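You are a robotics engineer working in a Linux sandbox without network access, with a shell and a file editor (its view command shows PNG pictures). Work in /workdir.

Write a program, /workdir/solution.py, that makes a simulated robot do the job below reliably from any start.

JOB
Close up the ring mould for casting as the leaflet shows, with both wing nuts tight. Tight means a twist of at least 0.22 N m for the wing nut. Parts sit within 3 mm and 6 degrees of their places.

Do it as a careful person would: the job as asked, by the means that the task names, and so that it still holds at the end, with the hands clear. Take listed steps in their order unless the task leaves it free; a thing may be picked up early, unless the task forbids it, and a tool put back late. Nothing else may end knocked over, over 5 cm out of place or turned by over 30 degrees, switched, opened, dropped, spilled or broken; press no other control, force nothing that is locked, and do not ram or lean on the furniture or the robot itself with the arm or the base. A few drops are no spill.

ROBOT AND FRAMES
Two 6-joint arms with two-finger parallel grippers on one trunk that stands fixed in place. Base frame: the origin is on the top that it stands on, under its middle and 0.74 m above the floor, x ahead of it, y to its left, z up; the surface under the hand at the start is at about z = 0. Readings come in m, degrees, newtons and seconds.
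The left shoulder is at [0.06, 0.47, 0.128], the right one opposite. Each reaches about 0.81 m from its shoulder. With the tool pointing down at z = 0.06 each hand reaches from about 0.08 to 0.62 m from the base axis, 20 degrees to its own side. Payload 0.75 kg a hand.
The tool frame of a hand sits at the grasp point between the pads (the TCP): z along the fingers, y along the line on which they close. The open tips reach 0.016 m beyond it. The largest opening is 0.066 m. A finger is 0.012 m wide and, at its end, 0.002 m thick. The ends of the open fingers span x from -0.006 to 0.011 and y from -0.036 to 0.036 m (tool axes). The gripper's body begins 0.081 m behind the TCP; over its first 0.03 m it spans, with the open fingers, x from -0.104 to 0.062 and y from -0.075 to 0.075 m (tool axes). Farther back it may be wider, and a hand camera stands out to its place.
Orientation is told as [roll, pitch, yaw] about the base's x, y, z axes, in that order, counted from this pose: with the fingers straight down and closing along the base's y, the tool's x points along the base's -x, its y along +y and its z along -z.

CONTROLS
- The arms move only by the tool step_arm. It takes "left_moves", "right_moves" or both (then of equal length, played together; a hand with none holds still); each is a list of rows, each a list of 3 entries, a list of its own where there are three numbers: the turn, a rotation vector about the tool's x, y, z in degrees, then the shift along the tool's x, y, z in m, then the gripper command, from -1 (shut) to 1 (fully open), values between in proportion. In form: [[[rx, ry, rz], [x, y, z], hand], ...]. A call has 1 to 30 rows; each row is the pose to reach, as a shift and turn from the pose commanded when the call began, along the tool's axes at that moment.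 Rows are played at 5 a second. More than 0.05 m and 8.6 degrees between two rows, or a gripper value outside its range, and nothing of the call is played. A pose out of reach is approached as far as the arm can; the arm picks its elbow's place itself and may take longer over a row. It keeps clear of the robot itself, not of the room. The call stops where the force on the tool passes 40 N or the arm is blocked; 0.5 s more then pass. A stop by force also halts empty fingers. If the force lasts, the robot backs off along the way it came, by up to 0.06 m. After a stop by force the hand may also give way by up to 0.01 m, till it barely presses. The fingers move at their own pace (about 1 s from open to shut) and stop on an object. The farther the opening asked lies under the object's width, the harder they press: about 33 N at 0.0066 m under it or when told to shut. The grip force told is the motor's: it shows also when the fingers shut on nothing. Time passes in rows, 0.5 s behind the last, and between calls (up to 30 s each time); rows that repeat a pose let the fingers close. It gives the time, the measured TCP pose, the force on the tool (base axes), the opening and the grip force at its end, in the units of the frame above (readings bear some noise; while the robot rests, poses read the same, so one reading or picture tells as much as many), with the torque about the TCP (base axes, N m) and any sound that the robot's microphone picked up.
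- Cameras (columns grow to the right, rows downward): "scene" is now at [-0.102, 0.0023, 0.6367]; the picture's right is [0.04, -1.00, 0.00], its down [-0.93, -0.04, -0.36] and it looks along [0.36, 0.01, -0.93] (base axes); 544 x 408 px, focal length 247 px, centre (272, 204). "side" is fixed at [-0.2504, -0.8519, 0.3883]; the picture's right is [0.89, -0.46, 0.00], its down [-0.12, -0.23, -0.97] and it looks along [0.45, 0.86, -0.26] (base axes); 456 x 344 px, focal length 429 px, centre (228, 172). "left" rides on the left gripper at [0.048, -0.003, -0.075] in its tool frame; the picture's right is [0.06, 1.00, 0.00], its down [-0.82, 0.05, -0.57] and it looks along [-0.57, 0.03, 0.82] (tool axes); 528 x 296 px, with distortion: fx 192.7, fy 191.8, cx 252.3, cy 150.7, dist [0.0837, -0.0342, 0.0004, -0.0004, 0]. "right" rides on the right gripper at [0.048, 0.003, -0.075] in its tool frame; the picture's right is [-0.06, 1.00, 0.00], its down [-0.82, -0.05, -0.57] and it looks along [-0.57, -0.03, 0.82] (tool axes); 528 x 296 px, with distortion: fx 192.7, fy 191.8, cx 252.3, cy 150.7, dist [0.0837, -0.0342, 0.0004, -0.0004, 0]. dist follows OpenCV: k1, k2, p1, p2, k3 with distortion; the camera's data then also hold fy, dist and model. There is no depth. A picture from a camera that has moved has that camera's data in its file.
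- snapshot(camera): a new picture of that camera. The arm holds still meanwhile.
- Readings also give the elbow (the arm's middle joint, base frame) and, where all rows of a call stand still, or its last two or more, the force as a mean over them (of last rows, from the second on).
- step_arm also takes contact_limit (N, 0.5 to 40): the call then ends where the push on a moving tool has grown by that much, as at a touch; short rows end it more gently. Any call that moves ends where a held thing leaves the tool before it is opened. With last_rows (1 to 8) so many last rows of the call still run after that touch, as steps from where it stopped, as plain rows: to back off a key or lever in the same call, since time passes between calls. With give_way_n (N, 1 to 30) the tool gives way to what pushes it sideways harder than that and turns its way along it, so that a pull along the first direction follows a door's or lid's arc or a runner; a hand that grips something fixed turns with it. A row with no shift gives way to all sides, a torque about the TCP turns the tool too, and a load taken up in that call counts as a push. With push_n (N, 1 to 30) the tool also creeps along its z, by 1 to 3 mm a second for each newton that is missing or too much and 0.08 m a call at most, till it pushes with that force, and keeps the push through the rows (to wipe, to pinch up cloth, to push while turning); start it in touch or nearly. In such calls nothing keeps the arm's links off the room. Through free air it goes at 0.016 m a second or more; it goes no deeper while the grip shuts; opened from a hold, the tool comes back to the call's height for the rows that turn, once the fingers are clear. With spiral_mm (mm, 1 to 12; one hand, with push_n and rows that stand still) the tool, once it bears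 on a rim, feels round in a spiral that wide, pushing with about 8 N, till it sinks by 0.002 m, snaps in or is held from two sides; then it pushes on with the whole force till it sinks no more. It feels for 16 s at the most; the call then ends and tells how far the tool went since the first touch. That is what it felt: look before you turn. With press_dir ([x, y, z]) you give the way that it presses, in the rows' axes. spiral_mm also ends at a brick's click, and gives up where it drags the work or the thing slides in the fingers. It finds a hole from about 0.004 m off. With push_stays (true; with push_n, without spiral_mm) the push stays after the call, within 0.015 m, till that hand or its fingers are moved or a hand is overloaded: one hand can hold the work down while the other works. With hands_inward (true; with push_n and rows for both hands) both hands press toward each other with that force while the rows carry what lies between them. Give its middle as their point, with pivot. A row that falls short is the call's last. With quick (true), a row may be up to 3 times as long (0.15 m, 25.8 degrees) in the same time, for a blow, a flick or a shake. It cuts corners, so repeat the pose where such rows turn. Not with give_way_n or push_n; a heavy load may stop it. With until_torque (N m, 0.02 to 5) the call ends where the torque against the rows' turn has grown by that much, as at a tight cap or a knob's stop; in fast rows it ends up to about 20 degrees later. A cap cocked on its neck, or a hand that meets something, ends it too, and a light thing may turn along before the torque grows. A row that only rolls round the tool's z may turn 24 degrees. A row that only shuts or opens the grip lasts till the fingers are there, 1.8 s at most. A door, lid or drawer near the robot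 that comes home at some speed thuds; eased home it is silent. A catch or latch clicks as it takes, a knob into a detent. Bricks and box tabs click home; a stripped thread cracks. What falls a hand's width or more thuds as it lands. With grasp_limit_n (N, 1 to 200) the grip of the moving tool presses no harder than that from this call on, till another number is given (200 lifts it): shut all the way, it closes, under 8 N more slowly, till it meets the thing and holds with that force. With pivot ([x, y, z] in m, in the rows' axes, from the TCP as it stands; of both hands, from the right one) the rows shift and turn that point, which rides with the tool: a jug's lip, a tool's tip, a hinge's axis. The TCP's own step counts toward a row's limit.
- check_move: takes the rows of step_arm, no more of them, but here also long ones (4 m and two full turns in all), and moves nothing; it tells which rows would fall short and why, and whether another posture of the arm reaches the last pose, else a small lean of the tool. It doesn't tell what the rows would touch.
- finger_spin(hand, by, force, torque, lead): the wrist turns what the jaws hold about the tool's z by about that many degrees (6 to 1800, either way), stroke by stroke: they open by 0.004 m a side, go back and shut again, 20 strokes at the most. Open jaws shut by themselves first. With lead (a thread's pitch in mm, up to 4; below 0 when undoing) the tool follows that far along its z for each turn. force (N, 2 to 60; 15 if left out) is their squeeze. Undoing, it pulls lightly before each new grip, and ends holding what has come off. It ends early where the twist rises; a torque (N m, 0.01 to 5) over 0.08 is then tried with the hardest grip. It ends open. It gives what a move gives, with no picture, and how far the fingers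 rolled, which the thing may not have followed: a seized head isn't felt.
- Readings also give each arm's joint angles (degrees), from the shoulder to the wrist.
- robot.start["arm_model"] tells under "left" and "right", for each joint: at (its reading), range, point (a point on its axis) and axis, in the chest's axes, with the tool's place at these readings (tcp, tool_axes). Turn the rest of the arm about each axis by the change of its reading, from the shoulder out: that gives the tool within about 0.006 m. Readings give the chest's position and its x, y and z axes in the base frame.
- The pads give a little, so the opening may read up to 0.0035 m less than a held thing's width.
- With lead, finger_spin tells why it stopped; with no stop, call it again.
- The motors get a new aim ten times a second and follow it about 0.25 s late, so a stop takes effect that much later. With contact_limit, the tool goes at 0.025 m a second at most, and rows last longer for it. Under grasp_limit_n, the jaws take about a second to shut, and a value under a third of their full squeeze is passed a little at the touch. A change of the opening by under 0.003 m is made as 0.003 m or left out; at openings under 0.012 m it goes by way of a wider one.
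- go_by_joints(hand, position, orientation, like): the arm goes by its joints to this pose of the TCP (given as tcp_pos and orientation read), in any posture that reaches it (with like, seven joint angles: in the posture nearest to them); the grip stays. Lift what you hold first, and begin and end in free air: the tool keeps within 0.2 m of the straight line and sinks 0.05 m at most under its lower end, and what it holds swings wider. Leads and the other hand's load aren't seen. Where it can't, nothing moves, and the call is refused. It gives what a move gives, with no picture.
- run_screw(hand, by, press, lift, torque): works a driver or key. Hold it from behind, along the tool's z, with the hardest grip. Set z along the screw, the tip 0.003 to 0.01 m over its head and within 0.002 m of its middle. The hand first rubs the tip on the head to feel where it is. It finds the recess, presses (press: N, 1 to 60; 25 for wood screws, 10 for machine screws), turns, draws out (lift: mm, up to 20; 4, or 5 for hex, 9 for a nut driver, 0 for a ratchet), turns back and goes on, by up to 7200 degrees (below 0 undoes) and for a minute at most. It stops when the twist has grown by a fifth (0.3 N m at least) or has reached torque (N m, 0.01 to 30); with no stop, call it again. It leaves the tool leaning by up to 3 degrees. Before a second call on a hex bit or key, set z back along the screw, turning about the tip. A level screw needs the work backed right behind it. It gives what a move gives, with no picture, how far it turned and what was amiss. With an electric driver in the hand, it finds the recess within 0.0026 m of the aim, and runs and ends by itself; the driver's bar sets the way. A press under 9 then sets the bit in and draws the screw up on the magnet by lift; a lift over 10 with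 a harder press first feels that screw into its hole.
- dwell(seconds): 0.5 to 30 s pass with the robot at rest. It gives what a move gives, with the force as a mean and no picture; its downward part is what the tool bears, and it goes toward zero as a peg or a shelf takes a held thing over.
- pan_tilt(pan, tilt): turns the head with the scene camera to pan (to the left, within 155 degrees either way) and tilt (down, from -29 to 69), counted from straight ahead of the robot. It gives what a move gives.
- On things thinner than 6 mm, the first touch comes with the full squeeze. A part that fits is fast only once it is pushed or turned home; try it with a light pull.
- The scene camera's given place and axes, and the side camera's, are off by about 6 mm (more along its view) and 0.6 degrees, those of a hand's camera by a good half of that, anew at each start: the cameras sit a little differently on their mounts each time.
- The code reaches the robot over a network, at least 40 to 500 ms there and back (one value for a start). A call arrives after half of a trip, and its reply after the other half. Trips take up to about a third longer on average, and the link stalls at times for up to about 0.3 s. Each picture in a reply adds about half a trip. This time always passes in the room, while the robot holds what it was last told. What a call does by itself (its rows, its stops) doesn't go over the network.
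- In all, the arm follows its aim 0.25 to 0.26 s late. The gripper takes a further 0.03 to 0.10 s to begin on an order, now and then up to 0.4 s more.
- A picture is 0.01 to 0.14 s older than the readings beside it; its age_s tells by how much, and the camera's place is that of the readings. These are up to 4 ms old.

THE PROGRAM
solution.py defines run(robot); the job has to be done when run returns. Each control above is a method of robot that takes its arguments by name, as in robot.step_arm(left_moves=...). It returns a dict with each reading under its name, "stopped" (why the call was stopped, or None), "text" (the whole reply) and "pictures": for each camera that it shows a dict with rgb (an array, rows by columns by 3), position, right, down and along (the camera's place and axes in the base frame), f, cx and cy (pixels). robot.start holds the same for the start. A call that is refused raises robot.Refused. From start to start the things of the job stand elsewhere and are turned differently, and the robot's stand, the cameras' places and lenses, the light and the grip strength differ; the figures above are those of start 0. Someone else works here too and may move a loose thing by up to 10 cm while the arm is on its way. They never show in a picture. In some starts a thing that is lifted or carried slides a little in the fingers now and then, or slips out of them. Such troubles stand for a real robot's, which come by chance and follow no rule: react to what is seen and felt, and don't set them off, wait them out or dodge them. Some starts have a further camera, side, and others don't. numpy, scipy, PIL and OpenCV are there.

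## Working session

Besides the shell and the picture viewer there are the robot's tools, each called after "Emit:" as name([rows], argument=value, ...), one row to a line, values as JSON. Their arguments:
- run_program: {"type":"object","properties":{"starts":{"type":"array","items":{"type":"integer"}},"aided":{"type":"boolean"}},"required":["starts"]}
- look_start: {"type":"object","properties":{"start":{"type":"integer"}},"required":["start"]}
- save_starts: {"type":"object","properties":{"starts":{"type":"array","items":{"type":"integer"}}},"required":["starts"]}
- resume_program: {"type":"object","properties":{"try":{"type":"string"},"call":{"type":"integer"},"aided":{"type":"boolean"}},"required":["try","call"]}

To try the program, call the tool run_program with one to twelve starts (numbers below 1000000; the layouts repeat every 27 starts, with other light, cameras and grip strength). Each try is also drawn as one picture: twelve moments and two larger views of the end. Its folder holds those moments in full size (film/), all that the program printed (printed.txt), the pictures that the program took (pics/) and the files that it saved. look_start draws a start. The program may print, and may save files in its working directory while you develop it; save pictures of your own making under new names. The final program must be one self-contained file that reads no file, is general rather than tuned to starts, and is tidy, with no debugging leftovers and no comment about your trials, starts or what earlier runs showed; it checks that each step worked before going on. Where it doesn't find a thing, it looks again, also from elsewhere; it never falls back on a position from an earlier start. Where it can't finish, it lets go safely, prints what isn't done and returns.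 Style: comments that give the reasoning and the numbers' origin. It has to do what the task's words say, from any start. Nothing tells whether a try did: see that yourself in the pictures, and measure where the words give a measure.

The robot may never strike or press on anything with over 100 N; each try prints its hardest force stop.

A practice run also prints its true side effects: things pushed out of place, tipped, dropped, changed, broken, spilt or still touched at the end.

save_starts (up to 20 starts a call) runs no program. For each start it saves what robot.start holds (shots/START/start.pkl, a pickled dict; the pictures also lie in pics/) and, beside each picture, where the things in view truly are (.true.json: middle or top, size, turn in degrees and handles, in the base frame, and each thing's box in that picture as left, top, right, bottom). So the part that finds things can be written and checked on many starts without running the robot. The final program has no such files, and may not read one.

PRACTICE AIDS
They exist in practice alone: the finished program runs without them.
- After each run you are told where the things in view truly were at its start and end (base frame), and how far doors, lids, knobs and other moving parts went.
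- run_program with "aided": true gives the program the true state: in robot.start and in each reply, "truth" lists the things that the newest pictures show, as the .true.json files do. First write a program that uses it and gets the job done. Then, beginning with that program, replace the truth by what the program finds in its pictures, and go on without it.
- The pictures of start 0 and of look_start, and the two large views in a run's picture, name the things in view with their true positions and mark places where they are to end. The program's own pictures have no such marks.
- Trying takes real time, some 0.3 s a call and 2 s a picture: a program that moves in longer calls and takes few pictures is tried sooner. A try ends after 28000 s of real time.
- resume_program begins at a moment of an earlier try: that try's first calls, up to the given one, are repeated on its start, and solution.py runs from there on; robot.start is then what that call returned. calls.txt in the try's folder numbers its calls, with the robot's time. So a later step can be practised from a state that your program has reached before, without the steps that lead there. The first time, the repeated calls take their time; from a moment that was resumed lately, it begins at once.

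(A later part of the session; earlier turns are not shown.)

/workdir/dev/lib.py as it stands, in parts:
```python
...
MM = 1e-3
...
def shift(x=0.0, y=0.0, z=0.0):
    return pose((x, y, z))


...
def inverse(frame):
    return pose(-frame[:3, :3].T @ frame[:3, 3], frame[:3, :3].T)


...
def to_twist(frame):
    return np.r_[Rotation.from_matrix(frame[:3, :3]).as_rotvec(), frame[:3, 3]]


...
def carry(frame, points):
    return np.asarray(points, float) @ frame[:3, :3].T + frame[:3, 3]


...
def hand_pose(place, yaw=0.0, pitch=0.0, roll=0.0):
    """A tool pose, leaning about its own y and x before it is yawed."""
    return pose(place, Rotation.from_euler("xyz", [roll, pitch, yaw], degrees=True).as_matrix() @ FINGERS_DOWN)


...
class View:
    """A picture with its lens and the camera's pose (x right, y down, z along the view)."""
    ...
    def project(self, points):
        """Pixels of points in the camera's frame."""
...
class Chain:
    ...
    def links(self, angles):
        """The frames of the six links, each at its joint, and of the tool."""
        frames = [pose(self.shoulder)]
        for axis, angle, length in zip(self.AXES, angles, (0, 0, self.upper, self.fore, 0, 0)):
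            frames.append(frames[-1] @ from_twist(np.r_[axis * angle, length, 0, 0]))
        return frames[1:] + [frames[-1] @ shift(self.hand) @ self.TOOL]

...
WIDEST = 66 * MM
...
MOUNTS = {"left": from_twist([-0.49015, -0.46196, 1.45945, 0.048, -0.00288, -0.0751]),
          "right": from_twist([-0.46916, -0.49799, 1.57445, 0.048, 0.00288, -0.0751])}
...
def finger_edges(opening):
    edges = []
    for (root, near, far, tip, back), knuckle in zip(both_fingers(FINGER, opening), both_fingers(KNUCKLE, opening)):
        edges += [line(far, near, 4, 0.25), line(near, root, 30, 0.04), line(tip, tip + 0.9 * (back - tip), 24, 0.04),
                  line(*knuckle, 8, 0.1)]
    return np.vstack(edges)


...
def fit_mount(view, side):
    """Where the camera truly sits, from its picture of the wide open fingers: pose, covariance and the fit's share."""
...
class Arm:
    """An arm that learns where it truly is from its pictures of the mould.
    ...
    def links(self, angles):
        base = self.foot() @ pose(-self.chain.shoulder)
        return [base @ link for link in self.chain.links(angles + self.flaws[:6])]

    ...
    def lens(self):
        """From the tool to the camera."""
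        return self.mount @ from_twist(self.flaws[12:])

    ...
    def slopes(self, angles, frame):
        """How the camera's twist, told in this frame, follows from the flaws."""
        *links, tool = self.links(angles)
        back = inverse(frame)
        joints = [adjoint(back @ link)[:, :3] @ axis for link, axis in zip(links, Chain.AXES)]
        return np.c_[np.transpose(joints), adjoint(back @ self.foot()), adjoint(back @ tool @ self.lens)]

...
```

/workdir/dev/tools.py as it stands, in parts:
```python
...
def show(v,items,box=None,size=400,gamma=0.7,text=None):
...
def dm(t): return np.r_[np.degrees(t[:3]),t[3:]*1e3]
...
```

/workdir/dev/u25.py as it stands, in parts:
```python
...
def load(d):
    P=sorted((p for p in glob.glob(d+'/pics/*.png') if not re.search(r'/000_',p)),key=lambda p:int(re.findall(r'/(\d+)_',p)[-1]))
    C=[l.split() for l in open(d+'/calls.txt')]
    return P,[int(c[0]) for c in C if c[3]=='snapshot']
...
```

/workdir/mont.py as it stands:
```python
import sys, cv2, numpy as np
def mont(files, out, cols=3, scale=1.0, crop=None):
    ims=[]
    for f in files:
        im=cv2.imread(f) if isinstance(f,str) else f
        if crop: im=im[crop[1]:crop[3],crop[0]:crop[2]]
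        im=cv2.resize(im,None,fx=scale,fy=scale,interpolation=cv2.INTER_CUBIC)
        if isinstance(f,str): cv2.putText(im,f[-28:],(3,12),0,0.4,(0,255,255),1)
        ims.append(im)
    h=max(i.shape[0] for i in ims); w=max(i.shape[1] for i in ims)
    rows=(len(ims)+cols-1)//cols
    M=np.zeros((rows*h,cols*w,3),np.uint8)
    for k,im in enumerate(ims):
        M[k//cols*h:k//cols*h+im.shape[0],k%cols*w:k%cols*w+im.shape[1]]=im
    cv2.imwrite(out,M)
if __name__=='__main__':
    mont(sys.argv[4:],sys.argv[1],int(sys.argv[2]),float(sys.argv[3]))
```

```bash
cd /workdir && cat > dev/w3.py <<'E'
from tools import *
class R: pass
def arm_of(start,side):
    r=R();r.start=start;return Arm(r,side)
def refit(arm,M,first,n=None):
    arm.flaws=np.zeros(18)
    for _ in range(5):
        information=np.linalg.inv(first);pull=information@arm.flaws
        for angles,seen,weight in arm.sightings[:n]:
            miss=to_twist(inverse(M)@arm.links(angles)[-1]@arm.lens@seen);sl=arm.slopes(angles,M)
            information+=sl.T@weight@sl;pull+=sl.T@weight@miss
        D=np.linalg.inv(information);arm.flaws-=D@pull
    return D
if __name__=='__main__':
  for d in sorted(glob.glob('runs/0[34]*')):
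    if not glob.glob(d+'/cp/*.pkl') or int(d[5:8])<37: continue
    f=max(glob.glob(d+'/cp/*.pkl'),key=lambda p:int(os.path.basename(p)[:-4]))
    S=pickle.load(open(f,'rb'))
    for a in S['arms']:
        side=a['side'];arm=arm_of(S['start'],side);arm.__dict__.update(a);M=S['mould']
        def chi(): return np.mean([(lambda t:t@w@t)(to_twist(inverse(M)@arm.links(an)[-1]@arm.lens@seen)) for an,seen,w in arm.sightings])
        c0=chi();F=arm.first_doubt.copy();F[16,16]+=(3*MM)**2
        D=refit(arm,M,F,4);f4=arm.flaws[16]*1e3;s4=np.sqrt(D[16,16])*1e3
        D=refit(arm,M,F)
        print(d[5:],side[0],'n',len(arm.sightings),'mount y %.1f'%(to_twist(inverse(MOUNTS[side])@arm.mount)[4]*1e3),'first4: %.1f +- %.1f'%(f4,s4),'all: %.1f +- %.1f'%(arm.flaws[16]*1e3,np.sqrt(D[16,16])*1e3),'chi %.1f -> %.1f'%(c0,chi()))
E
python3 dev/w3.py 2>&1 | cut -c1-210
```

```text
037_start12 r n 21 mount y -3.1 first4: -0.2 +- 0.4 all: -0.2 +- 0.2 chi 1.6 -> 1.5
037_start12 l n 16 mount y -0.1 first4: 0.2 +- 0.4 all: 0.2 +- 0.3 chi 1.5 -> 1.4
037_start13 r n 12 mount y 1.8 first4: 0.0 +- 0.4 all: 0.1 +- 0.3 chi 1.7 -> 1.7
037_start13 l n 23 mount y 1.0 first4: 0.0 +- 0.4 all: 0.1 +- 0.2 chi 1.7 -> 1.7
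037_start26 r n 9 mount y 2.5 first4: -0.2 +- 0.4 all: 0.3 +- 0.3 chi 2.8 -> 2.7
037_start26 l n 26 mount y 1.0 first4: -0.0 +- 0.4 all: 0.1 +- 0.2 chi 1.7 -> 1.6
037_start48 r n 9 mount y -3.6 first4: -0.0 +- 0.4 all: 0.0 +- 0.3 chi 1.8 -> 1.9
037_start48 l n 26 mount y 1.7 first4: 0.2 +- 0.4 all: 0.0 +- 0.2 chi 1.8 -> 1.8
037_start58 r n 18 mount y 2.1 first4: 0.0 +- 0.4 all: 0.2 +- 0.2 chi 2.3 -> 2.2
037_start58 l n 17 mount y -3.3 first4: -0.3 +- 0.5 all: -0.4 +- 0.3 chi 1.0 -> 0.9
037_start61 r n 22 mount y 4.1 first4: 0.1 +- 0.4 all: 0.1 +- 0.2 chi 2.6 -> 2.6
037_start61 l n 18 mount y 3.8 first4: 0.0 +- 0.4 all: -0.0 +- 0.3 chi 3.0 -> 3.0
038_start1004 r n 22 mount y 4.5 first4: 0.8 +- 0.4 all: 0.5 +- 0.2 chi 1.5 -> 1.4
038_start1004 l n 23 mount y -3.4 first4: -0.1 +- 0.4 all: 0.2 +- 0.2 chi 1.4 -> 1.4
038_start1026 r n 9 mount y 1.1 first4: -0.2 +- 0.4 all: -0.4 +- 0.3 chi 1.9 -> 1.7
038_start1026 l n 26 mount y -1.4 first4: -0.0 +- 0.4 all: -0.0 +- 0.2 chi 2.5 -> 2.5
038_start1027 r n 12 mount y -0.1 first4: -0.1 +- 0.4 all: -0.2 +- 0.3 chi 3.3 -> 3.2
038_start1027 l n 24 mount y 0.7 first4: 0.1 +- 0.4 all: 0.1 +- 0.2 chi 2.2 -> 2.2
038_start1028 r n 12 mount y 3.1 first4: 0.1 +- 0.4 all: 0.0 +- 0.3 chi 1.1 -> 1.1
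038_start1028 l n 23 mount y 2.3 first4: 0.0 +- 0.4 all: 0.0 +- 0.2 chi 1.5 -> 1.5
038_start1032 r n 16 mount y -0.6 first4: 0.2 +- 0.4 all: 0.1 +- 0.2 chi 2.9 -> 2.9
038_start1032 l n 19 mount y -2.6 first4: -0.0 +- 0.4 all: 0.0 +- 0.2 chi 1.5 -> 1.5
038_start1037 r n 12 mount y 2.7 first4: -0.1 +- 0.4 all: -0.2 +- 0.3 chi 1.6 -> 1.5
038_start1037 l n 35 mount y -3.4 first4: 0.1 +- 0.4 all: 0.2 +- 0.2 chi 1.2 -> 1.2
039_start1029 r n 18 mount y 1.4 first4: 0.2 +- 0.4 all: -0.0 +- 0.2 chi 2.0 -> 2.0
039_start1029 l n 18 mount y 1.3 first4: -0.1 +- 0.4 all: 0.1 +- 0.2 chi 1.5 -> 1.5
039_start1034 r n 17 mount y 2.7 first4: -0.0 +- 0.4 all: -0.1 +- 0.2 chi 2.2 -> 2.3
039_start1034 l n 19 mount y -1.7 first4: 0.3 +- 0.4 all: -0.1 +- 0.2 chi 2.6 -> 2.6
039_start1037 r n 16 mount y 2.7 first4: -0.2 +- 0.4 all: 0.2 +- 0.2 chi 2.0 -> 1.9
039_start1037 l n 19 mount y -3.4 first4: 0.0 +- 0.4 all: 0.1 +- 0.2 chi 1.5 -> 1.5
039_start1043 r n 9 mount y -2.8 first4: -0.1 +- 0.4 all: -0.0 +- 0.3 chi 1.9 -> 1.9
039_start1043 l n 35 mount y 0.7 first4: -0.1 +- 0.4 all: 0.1 +- 0.2 chi 1.6 -> 1.6
039_start1046 r n 7 mount y -0.9 first4: -0.1 +- 0.4 all: 0.1 +- 0.3 chi 1.3 -> 1.3
039_start1046 l n 14 mount y 1.1 first4: -0.0 +- 0.4 all: -0.1 +- 0.2 chi 0.8 -> 0.8
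039_start1049 r n 17 mount y 3.0 first4: -0.1 +- 0.4 all: 0.0 +- 0.2 chi 1.9 -> 1.9
039_start1049 l n 18 mount y -1.5 first4: -0.4 +- 0.4 all: -0.0 +- 0.2 chi 1.4 -> 1.3
040_start1046 r n 7 mount y -0.9 first4: -0.1 +- 0.4 all: 0.1 +- 0.3 chi 1.3 -> 1.3
040_start1046 l n 14 mount y 1.1 first4: -0.0 +- 0.4 all: -0.1 +- 0.2 chi 0.8 -> 0.8
041_start1057 r n 21 mount y 4.4 first4: 0.0 +- 0.4 all: 0.3 +- 0.2 chi 2.9 -> 2.7
041_start1057 l n 19 mount y -3.6 first4: 0.1 +- 0.4 all: 0.2 +- 0.2 chi 2.0 -> 1.9
041_start1060 r n 4 mount y -2.0 first4: 0.4 +- 0.4 all: 0.4 +- 0.4 chi 0.8 -> 0.8
041_start1060 l n 6 mount y 3.3 first4: -0.1 +- 0.4 all: -0.2 +- 0.4 chi 0.6 -> 0.6
041_start1064 r n 16 mount y -3.8 first4: -0.2 +- 0.4 all: 0.1 +- 0.2 chi 1.8 -> 1.8
041_start1064 l n 19 mount y -0.7 first4: 0.1 +- 0.4 all: -0.0 +- 0.2 chi 1.3 -> 1.3
041_start1070 r n 7 mount y 4.4 first4: 2.4 +- 0.4 all: 2.5 +- 0.3 chi 12.6 -> 3.8
041_start1070 l n 31 mount y -1.4 first4: 0.1 +- 0.4 all: 0.1 +- 0.2 chi 2.7 -> 2.7
041_start1073 r n 15 mount y 0.3 first4: -0.1 +- 0.4 all: 0.1 +- 0.2 chi 2.0 -> 1.9
041_start1073 l n 20 mount y -3.5 first4: -0.4 +- 0.4 all: 0.0 +- 0.2 chi 1.3 -> 1.3
041_start1074 r n 9 mount y -2.4 first4: -0.0 +- 0.4 all: -0.1 +- 0.3 chi 2.3 -> 2.3
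041_start1074 l n 27 mount y 0.4 first4: 0.1 +- 0.4 all: 0.0 +- 0.2 chi 1.4 -> 1.4
042_start1060 r n 16 mount y -2.0 first4: 0.3 +- 0.4 all: 0.0 +- 0.2 chi 2.0 -> 2.0
042_start1060 l n 19 mount y 3.3 first4: 0.0 +- 0.4 all: 0.1 +- 0.2 chi 2.4 -> 2.4
042_start1080 r n 9 mount y 1.5 first4: -0.1 +- 0.4 all: -0.1 +- 0.3 chi 3.9 -> 4.0
042_start1080 l n 28 mount y 4.1 first4: 0.0 +- 0.4 all: -0.0 +- 0.2 chi 3.4 -> 3.4
042_start1081 r n 12 mount y -1.4 first4: -0.0 +- 0.4 all: 0.1 +- 0.2 chi 1.5 -> 1.5
042_start1081 l n 23 mount y 0.8 first4: 0.1 +- 0.4 all: 0.0 +- 0.2 chi 1.9 -> 1.9
042_start1082 r n 12 mount y 4.1 first4: -0.0 +- 0.4 all: -0.0 +- 0.3 chi 2.6 -> 2.6
042_start1082 l n 23 mount y 2.7 first4: 0.2 +- 0.4 all: 0.1 +- 0.3 chi 2.1 -> 2.1
042_start1083 r n 17 mount y -0.8 first4: 0.1 +- 0.4 all: -0.0 +- 0.2 chi 1.7 -> 1.8
042_start1083 l n 18 mount y 2.9 first4: -0.1 +- 0.4 all: 0.0 +- 0.2 chi 1.5 -> 1.5
042_start1087 r n 18 mount y 2.1 first4: -0.0 +- 0.4 all: 0.1 +- 0.2 chi 1.8 -> 1.8
042_start1087 l n 17 mount y 4.1 first4: 0.1 +- 0.4 all: 0.2 +- 0.2 chi 1.8 -> 1.7
045_start2709 r n 12 mount y 0.6 first4: 0.2 +- 0.4 all: 0.3 +- 0.3 chi 1.7 -> 1.6
045_start2709 l n 23 mount y 1.0 first4: -0.1 +- 0.4 all: -0.1 +- 0.2 chi 2.2 -> 2.2
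045_start2724 r n 35 mount y 4.3 first4: 2.1 +- 0.4 all: 1.8 +- 0.2 chi 7.1 -> 4.4
045_start2724 l n 10 mount y 3.0 first4: -0.0 +- 0.4 all: -0.1 +- 0.3 chi 0.8 -> 0.8
045_start2725 r n 14 mount y -2.5 first4: -0.1 +- 0.4 all: 0.1 +- 0.2 chi 4.0 -> 4.0
045_start2725 l n 21 mount y 0.5 first4: 0.2 +- 0.4 all: 0.4 +- 0.2 chi 2.5 -> 2.3
```

```bash
cd /workdir && cat > dev/w4.py <<'E'
from tools import *
ims=[]
for d in ('045_start2724','041_start1070','037_start61'):
    S=pickle.load(open(sorted(glob.glob('runs/%s/cp/*.pkl'%d))[0],'rb'));side='right'
    v=View(S['start']['pictures'][side]);m,cov,sh=fit_mount(v,side);e=finger_edges(WIDEST)
    a=v.project(carry(inverse(m),e[:,:3]));b=v.project(carry(inverse(m@shift(y=-3.5*MM)),e[:,:3]))
    ims.append(np.hstack([show(v,[],(60,110,400,186),800,0.55,d),show(v,[(a,(0,0,255))],(60,110,400,186),800,0.55)]))
cv2.imwrite('v/w4.png',np.vstack(ims))
E
python3 dev/w4.py
```

```text
(no output)
```

View /workdir/v/w4.png

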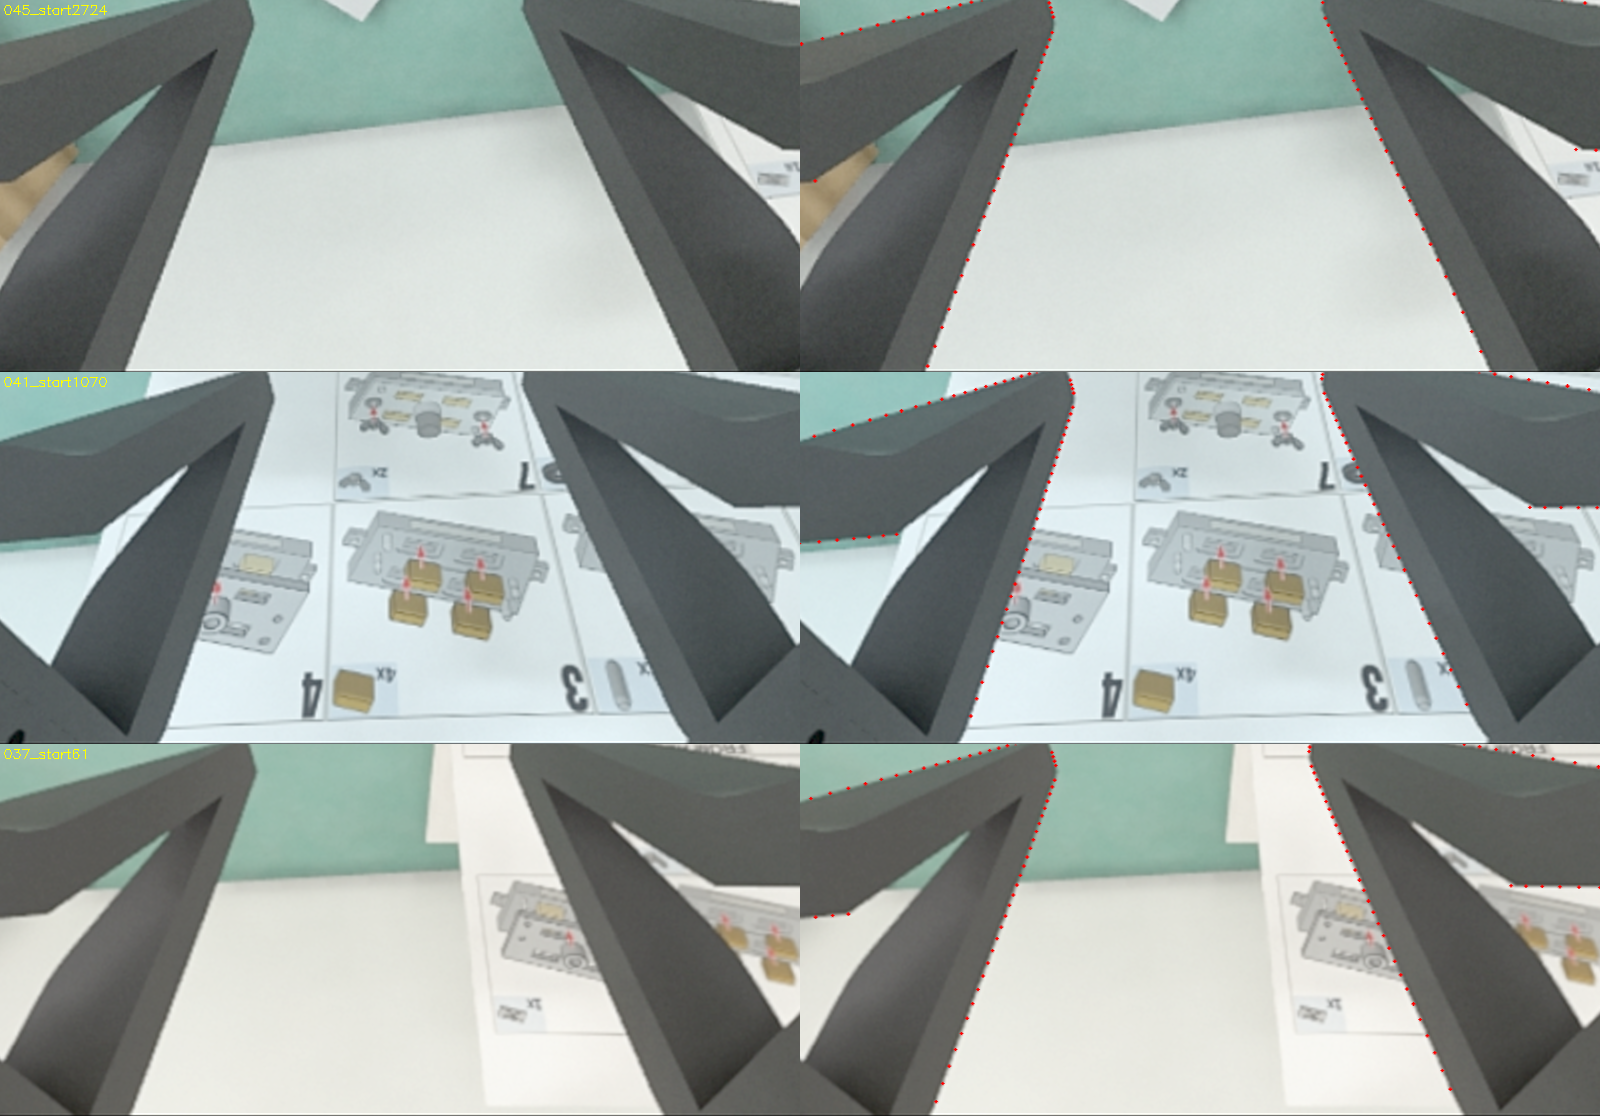

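```bash
cd /workdir && cat > dev/w5.py <<'E'
from tools import *
for d in sorted(glob.glob('runs/0[34]*')):
    if not glob.glob(d+'/cp/*.pkl') or int(d[5:8])<37: continue
    S=pickle.load(open(sorted(glob.glob(d+'/cp/*.pkl'))[0],'rb'))['start']
    for side in ('right','left'):
        p=S['pictures'][side];v=View(p);r,pi,y=S[side+'_orientation'];tool=hand_pose(S[side+'_tcp_pos'],y,pi,r)
        m,cov,sh=fit_mount(v,side)
        print(d[5:],side[0],dm(to_twist(inverse(MOUNTS[side])@inverse(tool)@v.camera)),v.focal,v.centre,v.bend[:2]*100,S[side+'_grip_width'],'fit',dm(to_twist(inverse(MOUNTS[side])@m)))
E
python3 dev/w5.py 2>&1 | cut -c1-200
```

```text
037_start12 r [ 0.17 -0.01  0.01  0.58 -0.17 -0.29] [192.7 191.8] [252.3 150.7] [ 8.37 -3.42] 0.066 fit [-0.24  0.06 -0.24 -1.27 -3.11 -6.76]
037_start12 l [ 0.15 -0.   -0.07 -0.16 -0.25 -0.48] [192.7 191.8] [252.3 150.7] [ 8.37 -3.42] 0.066 fit [ 0.11 -0.06  0.34  1.03 -0.09  2.47]
037_start13 r [ 0.04 -0.02  0.12  0.46 -0.32 -0.04] [192.7 191.8] [252.3 150.7] [ 8.37 -3.42] 0.0659 fit [ 0.19 -0.01  0.15 -0.56  1.76 -0.51]
037_start13 l [ 0.02 -0.02  0.11 -0.22 -0.33 -0.53] [192.7 191.8] [252.3 150.7] [ 8.37 -3.42] 0.0659 fit [-0.04  0.1  -0.31  3.28  0.98 -6.59]
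037_start26 r [-0.01  0.02  0.01 -0.16  0.86  0.32] [192.7 191.8] [252.3 150.7] [ 8.37 -3.42] 0.066 fit [-0.06  0.05  0.01 -1.29  2.48 -2.05]
037_start26 l [ 0.02 -0.04 -0.02  0.37  0.54 -0.01] [192.7 191.8] [252.3 150.7] [ 8.37 -3.42] 0.066 fit [-0.59  0.29  0.1  -0.16  1.02 -2.34]
037_start48 r [-0.03 -0.04 -0.09  0.33  0.25  0.24] [192.7 191.8] [252.3 150.7] [ 8.37 -3.42] 0.0659 fit [-0.11 -0.07  0.29 -0.08 -3.61  9.92]
037_start48 l [-0.03 -0.03  0.02  0.42  0.06  0.11] [192.7 191.8] [252.3 150.7] [ 8.37 -3.42] 0.0659 fit [ 0.31  0.07 -0.03 -0.77  1.65 -5.74]
037_start58 r [ 0.06  0.04  0.07 -0.47  0.76  0.45] [192.7 191.8] [252.3 150.7] [ 8.37 -3.42] 0.066 fit [-0.12 -0.21  0.14 -0.28  2.15 -2.74]
037_start58 l [0.1  0.07 0.13 0.29 0.88 0.84] [192.7 191.8] [252.3 150.7] [ 8.37 -3.42] 0.066 fit [-0.31 -0.02  0.09  3.4  -3.25 -8.07]
037_start61 r [-0.1  -0.09 -0.03 -0.28  0.62  0.4 ] [192.7 191.8] [252.3 150.7] [ 8.37 -3.42] 0.066 fit [-0.19 -0.15  0.01  1.32  4.09  0.47]
037_start61 l [-0.09 -0.09  0.01  0.9   0.09  0.02] [192.7 191.8] [252.3 150.7] [ 8.37 -3.42] 0.066 fit [-0.48  0.59  0.14  0.67  3.84 -0.35]
038_start1004 r [ 0.03  0.08  0.02  0.05 -0.09  0.28] [192.7 191.8] [252.3 150.7] [ 8.37 -3.42] 0.0661 fit [ 0.05  0.19 -0.05  1.01  4.47  5.28]
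038_start1004 l [-0.06 -0.    0.05  0.52  0.32  0.39] [192.7 191.8] [252.3 150.7] [ 8.37 -3.42] 0.0661 fit [-0.07  0.1   0.07 -3.83 -3.38  1.04]
038_start1026 r [-0.06  0.1  -0.02  0.88  0.11  0.85] [192.7 191.8] [252.3 150.7] [ 8.37 -3.42] 0.066 fit [ 0.25  0.03  0.28  1.17  1.09 -8.1 ]
038_start1026 l [-0.07  0.13 -0.01  0.3  -0.11  0.22] [192.7 191.8] [252.3 150.7] [ 8.37 -3.42] 0.066 fit [-0.09  0.06  0.06  0.27 -1.42 -3.42]
038_start1027 r [ 0.01 -0.1   0.05 -0.26  0.34  0.22] [192.7 191.8] [252.3 150.7] [ 8.37 -3.42] 0.0661 fit [-0.06 -0.39  0.29  1.62 -0.14  2.07]
038_start1027 l [ 0.02 -0.09  0.03 -0.18  0.44  0.26] [192.7 191.8] [252.3 150.7] [ 8.37 -3.42] 0.0661 fit [-0.08 -0.18 -0.74 -0.94  0.65  0.54]
038_start1028 r [-0.03 -0.01  0.11  0.14 -0.24 -0.08] [192.7 191.8] [252.3 150.7] [ 8.37 -3.42] 0.066 fit [-0.01 -0.21 -0.13 -2.8   3.06 -1.27]
038_start1028 l [-0.08  0.01  0.11 -0.01 -0.53 -0.42] [192.7 191.8] [252.3 150.7] [ 8.37 -3.42] 0.066 fit [ 0.24  0.56  0.37 -2.99  2.27 -5.01]
038_start1032 r [-0.1   0.08 -0.04  0.78  0.11  0.04] [192.7 191.8] [252.3 150.7] [ 8.37 -3.42] 0.066 fit [ 0.   -0.05  0.3   0.92 -0.58  2.51]
038_start1032 l [-0.08  0.08 -0.01  0.45  0.12 -0.45] [192.7 191.8] [252.3 150.7] [ 8.37 -3.42] 0.066 fit [-0.14  0.13 -0.42 -1.06 -2.56  4.79]
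038_start1037 r [-0.03  0.04  0.03  0.04 -0.71 -0.27] [192.7 191.8] [252.3 150.7] [ 8.37 -3.42] 0.066 fit [-0.36  0.25  0.01 -1.01  2.66  4.8 ]
038_start1037 l [-0.    0.05  0.07 -0.07 -0.89 -0.43] [192.7 191.8] [252.3 150.7] [ 8.37 -3.42] 0.066 fit [-0.03 -0.39  0.09  3.13 -3.43  6.15]
039_start1029 r [-0.07  0.05 -0.04 -0.02 -0.22 -0.06] [192.7 191.8] [252.3 150.7] [ 8.37 -3.42] 0.0661 fit [ 0.17  0.04  0.14  3.73  1.42 -0.5 ]
039_start1029 l [-0.09  0.08 -0.03 -0.34 -0.13 -0.12] [192.7 191.8] [252.3 150.7] [ 8.37 -3.42] 0.0661 fit [-0.08 -0.05 -0.01  3.22  1.26  4.59]
039_start1034 r [-0.07 -0.08  0.03  0.63 -0.3  -0.13] [192.7 191.8] [252.3 150.7] [ 8.37 -3.42] 0.066 fit [-0.02 -0.13  0.09  0.91  2.66 -0.23]
039_start1034 l [ 0.02 -0.09  0.05  0.31 -0.55 -0.29] [192.7 191.8] [252.3 150.7] [ 8.37 -3.42] 0.066 fit [-0.04  0.18 -0.13 -0.75 -1.68  2.09]
039_start1037 r [-0.03  0.04  0.03  0.04 -0.71 -0.27] [192.7 191.8] [252.3 150.7] [ 8.37 -3.42] 0.066 fit [-0.36  0.25  0.01 -1.01  2.66  4.8 ]
039_start1037 l [-0.    0.05  0.07 -0.07 -0.89 -0.43] [192.7 191.8] [252.3 150.7] [ 8.37 -3.42] 0.066 fit [-0.03 -0.39  0.09  3.13 -3.43  6.15]
039_start1043 r [-0.07  0.02 -0.    0.35  0.26 -0.01] [192.7 191.8] [252.3 150.7] [ 8.37 -3.42] 0.066 fit [ 0.03 -0.04  0.18  0.1  -2.84 -5.79]
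039_start1043 l [-0.01  0.03  0.02  0.71 -0.   -0.19] [192.7 191.8] [252.3 150.7] [ 8.37 -3.42] 0.066 fit [ 0.11  0.46 -0.04  0.84  0.69 -0.03]
039_start1046 r [ 0.04  0.02  0.05 -0.13  0.72  0.23] [192.7 191.8] [252.3 150.7] [ 8.37 -3.42] 0.066 fit [ 0.05  0.25 -0.32  2.85 -0.9   2.64]
039_start1046 l [ 0.04  0.06 -0.01  0.49  0.84  0.16] [192.7 191.8] [252.3 150.7] [ 8.37 -3.42] 0.066 fit [-0.3  -0.01 -0.17 -1.3   1.09  1.06]
039_start1049 r [-0.05 -0.04  0.02  0.37  0.17  0.2 ] [192.7 191.8] [252.3 150.7] [ 8.37 -3.42] 0.0659 fit [ 0.41 -0.09 -0.17 -2.29  3.   -4.09]
039_start1049 l [-0.02 -0.08  0.01  0.79 -0.08 -0.12] [192.7 191.8] [252.3 150.7] [ 8.37 -3.42] 0.0659 fit [-0.22  0.31  0.17  0.74 -1.45  1.  ]
040_start1046 r [ 0.04  0.02  0.05 -0.13  0.72  0.23] [192.7 191.8] [252.3 150.7] [ 8.37 -3.42] 0.066 fit [ 0.05  0.25 -0.32  2.85 -0.9   2.64]
040_start1046 l [ 0.04  0.06 -0.01  0.49  0.84  0.16] [192.7 191.8] [252.3 150.7] [ 8.37 -3.42] 0.066 fit [-0.3  -0.01 -0.17 -1.3   1.09  1.06]
041_start1057 r [-0.1  -0.11 -0.11 -0.32  0.41  0.22] [192.7 191.8] [252.3 150.7] [ 8.37 -3.42] 0.0659 fit [-0.19  0.   -0.09  2.95  4.44 -0.71]
041_start1057 l [-0.12 -0.08 -0.02  0.05  0.66  0.16] [192.7 191.8] [252.3 150.7] [ 8.37 -3.42] 0.0659 fit [ 0.15  0.04 -0.36  0.01 -3.56 -3.01]
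041_start1060 r [ 0.01  0.09 -0.01  0.19  0.48  0.43] [192.7 191.8] [252.3 150.7] [ 8.37 -3.42] 0.066 fit [ 0.37 -0.07 -0.01 -0.93 -1.95 -4.45]
041_start1060 l [-0.03  0.    0.05  0.91  0.2  -0.15] [192.7 191.8] [252.3 150.7] [ 8.37 -3.42] 0.066 fit [ 0.08  0.19  0.04  3.4   3.32 -2.36]
041_start1064 r [ 0.01 -0.09  0.12  0.51 -0.1  -0.06] [192.7 191.8] [252.3 150.7] [ 8.37 -3.42] 0.0661 fit [ 0.38 -0.16  0.2  -0.51 -3.8   3.59]
041_start1064 l [ 0.01 -0.11  0.16  0.51 -0.59 -0.09] [192.7 191.8] [252.3 150.7] [ 8.37 -3.42] 0.0661 fit [-0.41  0.43 -0.22  2.61 -0.71  2.61]
041_start1070 r [ 0.02 -0.14 -0.05  0.93 -2.96 -0.17] [192.7 191.8] [252.3 150.7] [ 8.37 -3.42] 0.066 fit [-0.32 -0.19  0.07 -2.64  4.39 -1.8 ]
041_start1070 l [ 0.05 -0.09  0.09  0.17 -0.17 -0.29] [192.7 191.8] [252.3 150.7] [ 8.37 -3.42] 0.066 fit [-0.19 -0.02  0.26 -0.54 -1.39  3.74]
041_start1073 r [ 0.03  0.05 -0.02 -0.03  0.55  0.  ] [192.7 191.8] [252.3 150.7] [ 8.37 -3.42] 0.066 fit [-0.17 -0.34  0.01  0.58  0.31  6.68]
041_start1073 l [-0.   -0.02  0.04  0.49  0.4   0.2 ] [192.7 191.8] [252.3 150.7] [ 8.37 -3.42] 0.066 fit [ 0.11  0.16  0.45  1.47 -3.5   1.61]
041_start1074 r [ 0.04 -0.04 -0.02 -0.63  0.06  0.14] [192.7 191.8] [252.3 150.7] [ 8.37 -3.42] 0.0661 fit [-0.06  0.13  0.15 -2.32 -2.42  2.84]
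041_start1074 l [ 0.05  0.05 -0.07 -0.37  0.22  0.26] [192.7 191.8] [252.3 150.7] [ 8.37 -3.42] 0.0661 fit [-0.12 -0.04 -0.16  1.22  0.44 -5.49]
042_start1060 r [ 0.01  0.09 -0.01  0.19  0.48  0.43] [192.7 191.8] [252.3 150.7] [ 8.37 -3.42] 0.066 fit [ 0.37 -0.07 -0.01 -0.93 -1.95 -4.45]
042_start1060 l [-0.03  0.    0.05  0.91  0.2  -0.15] [192.7 191.8] [252.3 150.7] [ 8.37 -3.42] 0.066 fit [ 0.08  0.19  0.04  3.4   3.32 -2.36]
042_start1080 r [ 0.06 -0.02  0.01 -0.43 -0.36 -0.05] [192.7 191.8] [252.3 150.7] [ 8.37 -3.42] 0.0661 fit [-0.1  -0.05 -0.15 -2.27  1.49  6.22]
042_start1080 l [ 0.08  0.01  0.07 -0.82  0.18 -0.07] [192.7 191.8] [252.3 150.7] [ 8.37 -3.42] 0.0661 fit [ 0.06  0.15 -0.12  3.44  4.07 -2.32]
042_start1081 r [ 0.08 -0.02 -0.02 -0.04  0.33  0.21] [192.7 191.8] [252.3 150.7] [ 8.37 -3.42] 0.0659 fit [ 0.08 -0.08  0.32 -0.75 -1.36  2.24]
042_start1081 l [0.09 0.06 0.02 0.3  0.48 0.06] [192.7 191.8] [252.3 150.7] [ 8.37 -3.42] 0.0659 fit [-0.    0.17 -0.09 -2.06  0.78  5.56]
042_start1082 r [ 0.06 -0.03  0.06  0.08 -0.41 -0.08] [192.7 191.8] [252.3 150.7] [ 8.37 -3.42] 0.066 fit [ 0.38  0.29  0.28  2.68  4.09 -0.74]
042_start1082 l [ 0.05 -0.1   0.03 -0.21 -0.37  0.05] [192.7 191.8] [252.3 150.7] [ 8.37 -3.42] 0.066 fit [-0.29 -0.04 -0.33  2.28  2.69 -4.04]
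042_start1083 r [0.03 0.   0.07 0.13 0.28 0.67] [192.7 191.8] [252.3 150.7] [ 8.37 -3.42] 0.066 fit [-0.01 -0.2   0.17  1.48 -0.85  3.35]
042_start1083 l [-0.04 -0.02  0.04  0.05  0.39  0.22] [192.7 191.8] [252.3 150.7] [ 8.37 -3.42] 0.066 fit [0.23 0.29 0.06 2.08 2.86 7.03]
042_start1087 r [-0.01  0.02 -0.03  0.45 -0.16 -0.15] [192.7 191.8] [252.3 150.7] [ 8.37 -3.42] 0.0661 fit [-0.24  0.32  0.1   0.14  2.13 -7.47]
042_start1087 l [ 0.07  0.04  0.01  0.23 -0.12  0.02] [192.7 191.8] [252.3 150.7] [ 8.37 -3.42] 0.0661 fit [-0.24  0.13 -0.07  1.4   4.06 -0.4 ]
045_start2709 r [-0.05 -0.05  0.04  0.74  0.07 -0.24] [192.7 191.8] [252.3 150.7] [ 8.37 -3.42] 0.066 fit [-0.21 -0.15 -0.06 -1.75  0.6  -1.08]
045_start2709 l [-0.02 -0.03  0.    0.65 -0.01 -0.41] [192.7 191.8] [252.3 150.7] [ 8.37 -3.42] 0.066 fit [ 0.2  -0.03 -0.01  1.43  1.    0.27]
045_start2724 r [-0.07 -0.09  0.08  0.56 -2.35  0.19] [192.7 191.8] [252.3 150.7] [ 8.37 -3.42] 0.066 fit [-0.17  0.2  -0.06 -0.7   4.29  6.33]
045_start2724 l [-0.12 -0.07  0.15  0.72 -0.01 -0.16] [192.7 191.8] [252.3 150.7] [ 8.37 -3.42] 0.066 fit [-0.23  0.23 -0.18 -3.24  2.99 -0.03]
045_start2725 r [-0.06 -0.06 -0.03 -0.59 -0.06  0.07] [192.7 191.8] [252.3 150.7] [ 8.37 -3.42] 0.066 fit [-0.36  0.15 -0.17  2.02 -2.53 -0.96]
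045_start2725 l [-0.07 -0.01  0.01 -0.36  0.42  0.1 ] [192.7 191.8] [252.3 150.7] [ 8.37 -3.42] 0.066 fit [ 0.03 -0.12  0.23 -5.95  0.48  2.15]
```

```bash
cd /workdir && ls runs/045_start2724/pics | head; cat runs/045_start2724/pics/$(ls runs/045_start2724/pics | grep json | sed -n 8p); python3 - <<'E'
import pickle
S,L=pickle.load(open('/workdir/runs/045_start2724/log.pkl','rb'))
for i,(n,k,r) in enumerate(L[:40]):
    if n=='snapshot': print(i,n,k,r);print(L[i-1][0],{a:b for a,b in L[i-1][2].items() if a!='truth'}); 
    if n=='snapshot' and k['camera']!='scene': break
print(S['text'][:3000] if 'text' in S else S.keys())
E
```

```text
000_left.json
000_left.png
000_right.json
000_right.png
000_scene.json
000_scene.png
000_side.json
000_side.png
009_scene.json
009_scene.png
{"position": [0.1988, -0.0039, 0.1946], "right": [0.9371, 0.3479, 0.031], "down": [0.2563, -0.7454, 0.6154], "along": [0.2371, -0.5686, -0.7877], "f": 192.7, "cx": 252.3, "cy": 150.7, "fy": 191.8, "dist": [0.0837, -0.0342, 0.0004, -0.0004, 0], "model": "radial", "age_s": 0.03}7 snapshot {'camera': 'scene'} {'stopped': None, 'text': 'taken', 'taken': '', 'truth': [{'name': 'dowel pin', 'centre': [0.177, 0.089, 0.016], 'size': [0.01, 0.01, 0.032], 'yaw': 7.0, 'tilt': 0, 'foot_top_z': [0.0, 0.032]}, {'name': 'dowel pin', 'centre': [0.112, 0.056, 0.016], 'size': [0.01, 0.01, 0.032], 'yaw': -37.0, 'tilt': 0, 'foot_top_z': [0.0, 0.032]}, {'name': 'slot core', 'centre': [0.286, 0.08, 0.015], 'size': [0.038, 0.016, 0.029], 'yaw': -180.0, 'tilt': 0, 'foot_top_z': [0.0, 0.029]}, {'name': 'slot core', 'centre': [0.262, -0.011, 0.015], 'size': [0.038, 0.016, 0.029], 'yaw': -74.0, 'tilt': 0, 'foot_top_z': [0.0, 0.029]}, {'name': 'slot core', 'centre': [0.124, 0.278, 0.015], 'size': [0.038, 0.016, 0.029], 'yaw':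 72.0, 'tilt': 0, 'foot_top_z': [0.0, 0.029]}, {'name': 'slot core', 'centre': [0.211, -0.258, 0.015], 'size': [0.038, 0.016, 0.029], 'yaw': -44.0, 'tilt': 0, 'foot_top_z': [0.0, 0.029]}, {'name': 'upper mould half', 'centre': [0.383, -0.424, 0.017], 'size': [0.192, 0.106, 0.034], 'yaw': -42.0, 'tilt': 0, 'foot_top_z': [0.0, 0.034]}, {'name': 'pouring bush', 'centre': [0.301, -0.15, 0.02], 'size': [0.032, 0.032, 0.04], 'yaw': -110.0, 'tilt': 0, 'foot_top_z': [0.0, 0.04]}, {'name': 'thick washer', 'centre': [0.014, -0.098, 0.003], 'size': [0.024, 0.024, 0.005], 'yaw': -176.0, 'tilt': 0, 'foot_top_z': [0.0, 0.005]}, {'name': 'thick washer', 'centre': [0.12, -0.149, 0.003], 'size': [0.024, 0.024, 0.005], 'yaw': -148.0, 'tilt': 0, 'foot_top_z': [0.0, 0.005]}, {'name': 'wing nut', 'centre': [0.12, -0.325, 0.011], 'size': [0.041, 0.018, 0.021], 'yaw': 126.0, 'tilt': 0, 'foot_top_z': [0.0, 0.021]}, {'name': 'wing nut', 'centre': [0.233, -0.326, 0.011], 'size': [0.041, 0.018, 0.021], 'yaw': 80.0, 'tilt': 0, 'foot_top_z': [0.0, 0.021]}, {'name': 'raw rectangle ring', 'centre': [0.26, -0.725, 0.025], 'size': [0.054, 0.035, 0.005], 'yaw': -90.0, 'tilt': 90, 'foot_top_z': [0.007, 0.043]}, {'name': 'raw d-ring', 'centre': [0.303, -0.725, 0.027], 'size': [0.048, 0.039, 0.005], 'yaw': -90.0, 'tilt': 90, 'foot_top_z': [0.007, 0.046]}, {'name': 'raw slider', 'centre': [0.217, -0.725, 0.026], 'size': [0.047, 0.037, 0.005], 'yaw': -90.0, 'tilt': 90, 'foot_top_z': [0.007, 0.044]}, {'name': 'dowel holder', 'centre': [0.256, 0.22, 0.008], 'size': [0.17, 0.05, 0.016], 'yaw': -90.0, 'tilt': 0, 'foot_top_z': [0.0, 0.016]}]}
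pan_tilt {'stopped': None, 'text': 't: 12.8\nleft_tcp_pos: [0.2564, 0.4704, 0.2481]\nleft_orientation: [0.0, 0.1, 0.2]\nleft_contact_force: [2.3, -0.8, 0.8]\nleft_torque: [0.08, 0.08, -0.01]\nleft_grip_width: 0.066\nleft_gripper_force: 0.1\nleft_joint angles: [-0.1, -30.6, 0.0, 114.6, 0.0, 96.1, 0.1]\nleft_elbow: [-0.0419, 0.4699, 0.4171]\nright_tcp_pos: [0.2579, -0.4713, 0.2484]\nright_orientation: [0.1, -0.2, -0.6]\nright_contact_force: [1.8, 0.3, 0.7]\nright_torque: [0.01, -0.09, -0.01]\nright_grip_width: 0.066\nright_gripper_force: 0.1\nright_joint angles: [-0.5, -30.5, 0.0, 114.5, 0.1, 95.9, 0.1]\nright_elbow: [-0.041, -0.469, 0.4171]\nchest position: [0.0, -0.0001, 0.1281]\nchest axes: [[1.0, 0.0, 0.0], [0.0, 1.0, 0.0], [0.0, 0.0, 1.0]]\nhead pan, tilt: [0.0, 68.7]', 't': 12.8, 'left_tcp_pos': [0.2564, 0.4704, 0.2481], 'left_orientation': [0.0, 0.1, 0.2], 'left_contact_force': [2.3, -0.8, 0.8], 'left_torque': [0.08, 0.08, -0.01], 'left_grip_width': 0.066, 'left_gripper_force': 0.1, 'left_joint angles': [-0.1, -30.6, 0.0, 114.6, 0.0, 96.1, 0.1], 'left_elbow': [-0.0419, 0.4699, 0.4171], 'right_tcp_pos': [0.2579, -0.4713, 0.2484], 'right_orientation': [0.1, -0.2, -0.6], 'right_contact_force': [1.8, 0.3, 0.7], 'right_torque': [0.01, -0.09, -0.01], 'right_grip_width': 0.066, 'right_gripper_force': 0.1, 'right_joint angles': [-0.5, -30.5, 0.0, 114.5, 0.1, 95.9, 0.1], 'right_elbow': [-0.041, -0.469, 0.4171], 'chest position': [0.0, -0.0001, 0.1281], 'chest axes': [[1.0, 0.0, 0.0], [0.0, 1.0, 0.0], [0.0, 0.0, 1.0]], 'head pan, tilt': [0.0, 68.7]}
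9 snapshot {'camera': 'right'} {'stopped': None, 'text': 'taken', 'taken': '', 'truth': [{'name': 'dowel pin', 'centre': [0.177, 0.089, 0.016], 'size': [0.01, 0.01, 0.032], 'yaw': 7.0, 'tilt': 0, 'foot_top_z': [0.0, 0.032]}, {'name': 'dowel pin', 'centre': [0.112, 0.056, 0.016], 'size': [0.01, 0.01, 0.032], 'yaw': -37.0, 'tilt': 0, 'foot_top_z': [0.0, 0.032]}, {'name': 'slot core', 'centre': [0.286, 0.08, 0.015], 'size': [0.038, 0.016, 0.029], 'yaw': -180.0, 'tilt': 0, 'foot_top_z': [0.0, 0.029]}, {'name': 'slot core', 'centre': [0.262, -0.011, 0.015], 'size': [0.038, 0.016, 0.029], 'yaw': -74.0, 'tilt': 0, 'foot_top_z': [0.0, 0.029]}, {'name': 'slot core', 'centre': [0.124, 0.278, 0.015], 'size': [0.038, 0.016, 0.029], 'yaw': 72.0, 'tilt': 0, 'foot_top_z': [0.0, 0.029]}, {'name': 'slot core', 'centre': [0.211, -0.258, 0.015], 'size': [0.038, 0.016, 0.029], 'yaw': -44.0, 'tilt': 0, 'foot_top_z': [0.0, 0.029]}, {'name': 'upper mould half', 'centre': [0.383, -0.424, 0.017], 'size': [0.192, 0.106, 0.034], 'yaw': -42.0, 'tilt': 0, 'foot_top_z': [0.0, 0.034]}, {'name': 'pouring bush', 'centre': [0.301, -0.15, 0.02], 'size': [0.032, 0.032, 0.04], 'yaw': -110.0, 'tilt': 0, 'foot_top_z': [0.0, 0.04]}, {'name': 'thick washer', 'centre': [0.014, -0.098, 0.003], 'size': [0.024, 0.024, 0.005], 'yaw': -176.0, 'tilt': 0, 'foot_top_z': [0.0, 0.005]}, {'name': 'thick washer', 'centre': [0.12, -0.149, 0.003], 'size': [0.024, 0.024, 0.005], 'yaw': -148.0, 'tilt': 0, 'foot_top_z': [0.0, 0.005]}, {'name': 'wing nut', 'centre': [0.12, -0.325, 0.011], 'size': [0.041, 0.018, 0.021], 'yaw': 126.0, 'tilt': 0, 'foot_top_z': [0.0, 0.021]}, {'name': 'wing nut', 'centre': [0.233, -0.326, 0.011], 'size': [0.041, 0.018, 0.021], 'yaw': 80.0, 'tilt': 0, 'foot_top_z': [0.0, 0.021]}, {'name': 'mould leaflet',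 'centre': [0.466, -0.039, 0.133], 'size': [0.42, 0.193, 0.265], 'yaw': -88.0, 'tilt': 0, 'foot_top_z': [0.0, 0.265]}, {'name': 'dowel holder', 'centre': [0.256, 0.22, 0.008], 'size': [0.17, 0.05, 0.016], 'yaw': -90.0, 'tilt': 0, 'foot_top_z': [0.0, 0.016]}, {'name': 'aluminium ingot', 'centre': [0.496, 0.37, 0.016], 'size': [0.18, 0.052, 0.032], 'yaw': -2.0, 'tilt': 0, 'foot_top_z': [0.0, 0.032]}, {'name': 'aluminium ingot', 'centre': [0.501, 0.295, 0.016], 'size': [0.18, 0.052, 0.032], 'yaw': 3.0, 'tilt': 0, 'foot_top_z': [0.0, 0.032]}]}
step_arm {'stopped': None, 'text': "t: 19.8\nleft_tcp_pos: [0.2562, 0.4704, 0.2478]\nleft_orientation: [0.0, 0.1, 0.2]\nleft_contact_force: [1.2, -0.8, 1.1]\nleft_mean force: [1.35, -0.16, 0.98]\nleft_torque: [0.05, 0.05, 0.01]\nleft_grip_width: 0.066\nleft_gripper_force: 0.1\nleft_joint angles: [-0.1, -30.7, 0.0, 114.7, 0.0, 96.1, 0.1]\nleft_elbow: [-0.042, 0.4701, 0.416]\nright_tcp_pos: [0.234, -0.2475, 0.1423]\nright_orientation: [0.3, -14.9, 90.0]\nright_contact_force: [-0.8, -0.5, 2.3]\nright_mean force: [-0.12, -0.28, 2.07]\nright_torque: [-0.1, 0.02, 0.0]\nright_grip_width: 0.066\nright_gripper_force: 0.0\nright_joint angles: [44.4, -18.6, 0.0, 127.3, 12.2, 61.6, -50.6]\nright_elbow: [0.032, -0.4971, 0.4309]\nright joints allow a turn about the tool's z of: [220.0, -120.0]\nchest position: [0.0, -0.0001, 0.1281]\nchest axes: [[1.0, 0.0, 0.0], [0.0, 1.0, 0.0], [0.0, 0.0, 1.0]]\nhead pan, tilt: [0.1, 68.7]", 't': 19.8, 'left_tcp_pos': [0.2562, 0.4704, 0.2478], 'left_orientation': [0.0, 0.1, 0.2], 'left_contact_force': [1.2, -0.8, 1.1], 'left_mean force': [1.35, -0.16, 0.98], 'left_torque': [0.05, 0.05, 0.01], 'left_grip_width': 0.066, 'left_gripper_force': 0.1, 'left_joint angles': [-0.1, -30.7, 0.0, 114.7, 0.0, 96.1, 0.1], 'left_elbow':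 [-0.042, 0.4701, 0.416], 'right_tcp_pos': [0.234, -0.2475, 0.1423], 'right_orientation': [0.3, -14.9, 90.0], 'right_contact_force': [-0.8, -0.5, 2.3], 'right_mean force': [-0.12, -0.28, 2.07], 'right_torque': [-0.1, 0.02, 0.0], 'right_grip_width': 0.066, 'right_gripper_force': 0.0, 'right_joint angles': [44.4, -18.6, 0.0, 127.3, 12.2, 61.6, -50.6], 'right_elbow': [0.032, -0.4971, 0.4309], "right joints allow a turn about the tool's z of": [220.0, -120.0], 'chest position': [0.0, -0.0001, 0.1281], 'chest axes': [[1.0, 0.0, 0.0], [0.0, 1.0, 0.0], [0.0, 0.0, 1.0]], 'head pan, tilt': [0.1, 68.7]}
t: 0.0
left_tcp_pos: [0.2876, 0.0075, 0.2267]
left_orientation: [0.9, 0.5, -0.3]
left_contact_force: [-0.3, -1.1, 1.2]
left_torque: [0.02, 0.01, 0.01]
left_grip_width: 0.066
left_gripper_force: 0.1
left_joint angles: [63.8, 40.2, 0.0, 28.8, 0.0, 112.1, 63.4]
left_elbow: [0.1659, 0.2551, 0.3192]
right_tcp_pos: [0.3551, -0.4302, 0.2925]
right_orientation: [-0.2, 0.6, 0.0]
right_contact_force: [-0.1, -0.8, -0.3]
right_torque: [0.01, 0.03, 0.0]
right_grip_width: 0.066
right_gripper_force: 0.1
right_joint angles: [7.8, -10.2, 0.0, 88.9, -0.1, 101.9, 7.7]
right_elbow: [0.066, -0.4691, 0.4341]
chest position: [0.0, -0.0001, 0.1281]
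chest axes: [[1.0, -0.0002, 0.0], [0.0002, 1.0, 0.0], [0.0, 0.0, 1.0]]
head pan, tilt: [-18.7, 54.9]
```

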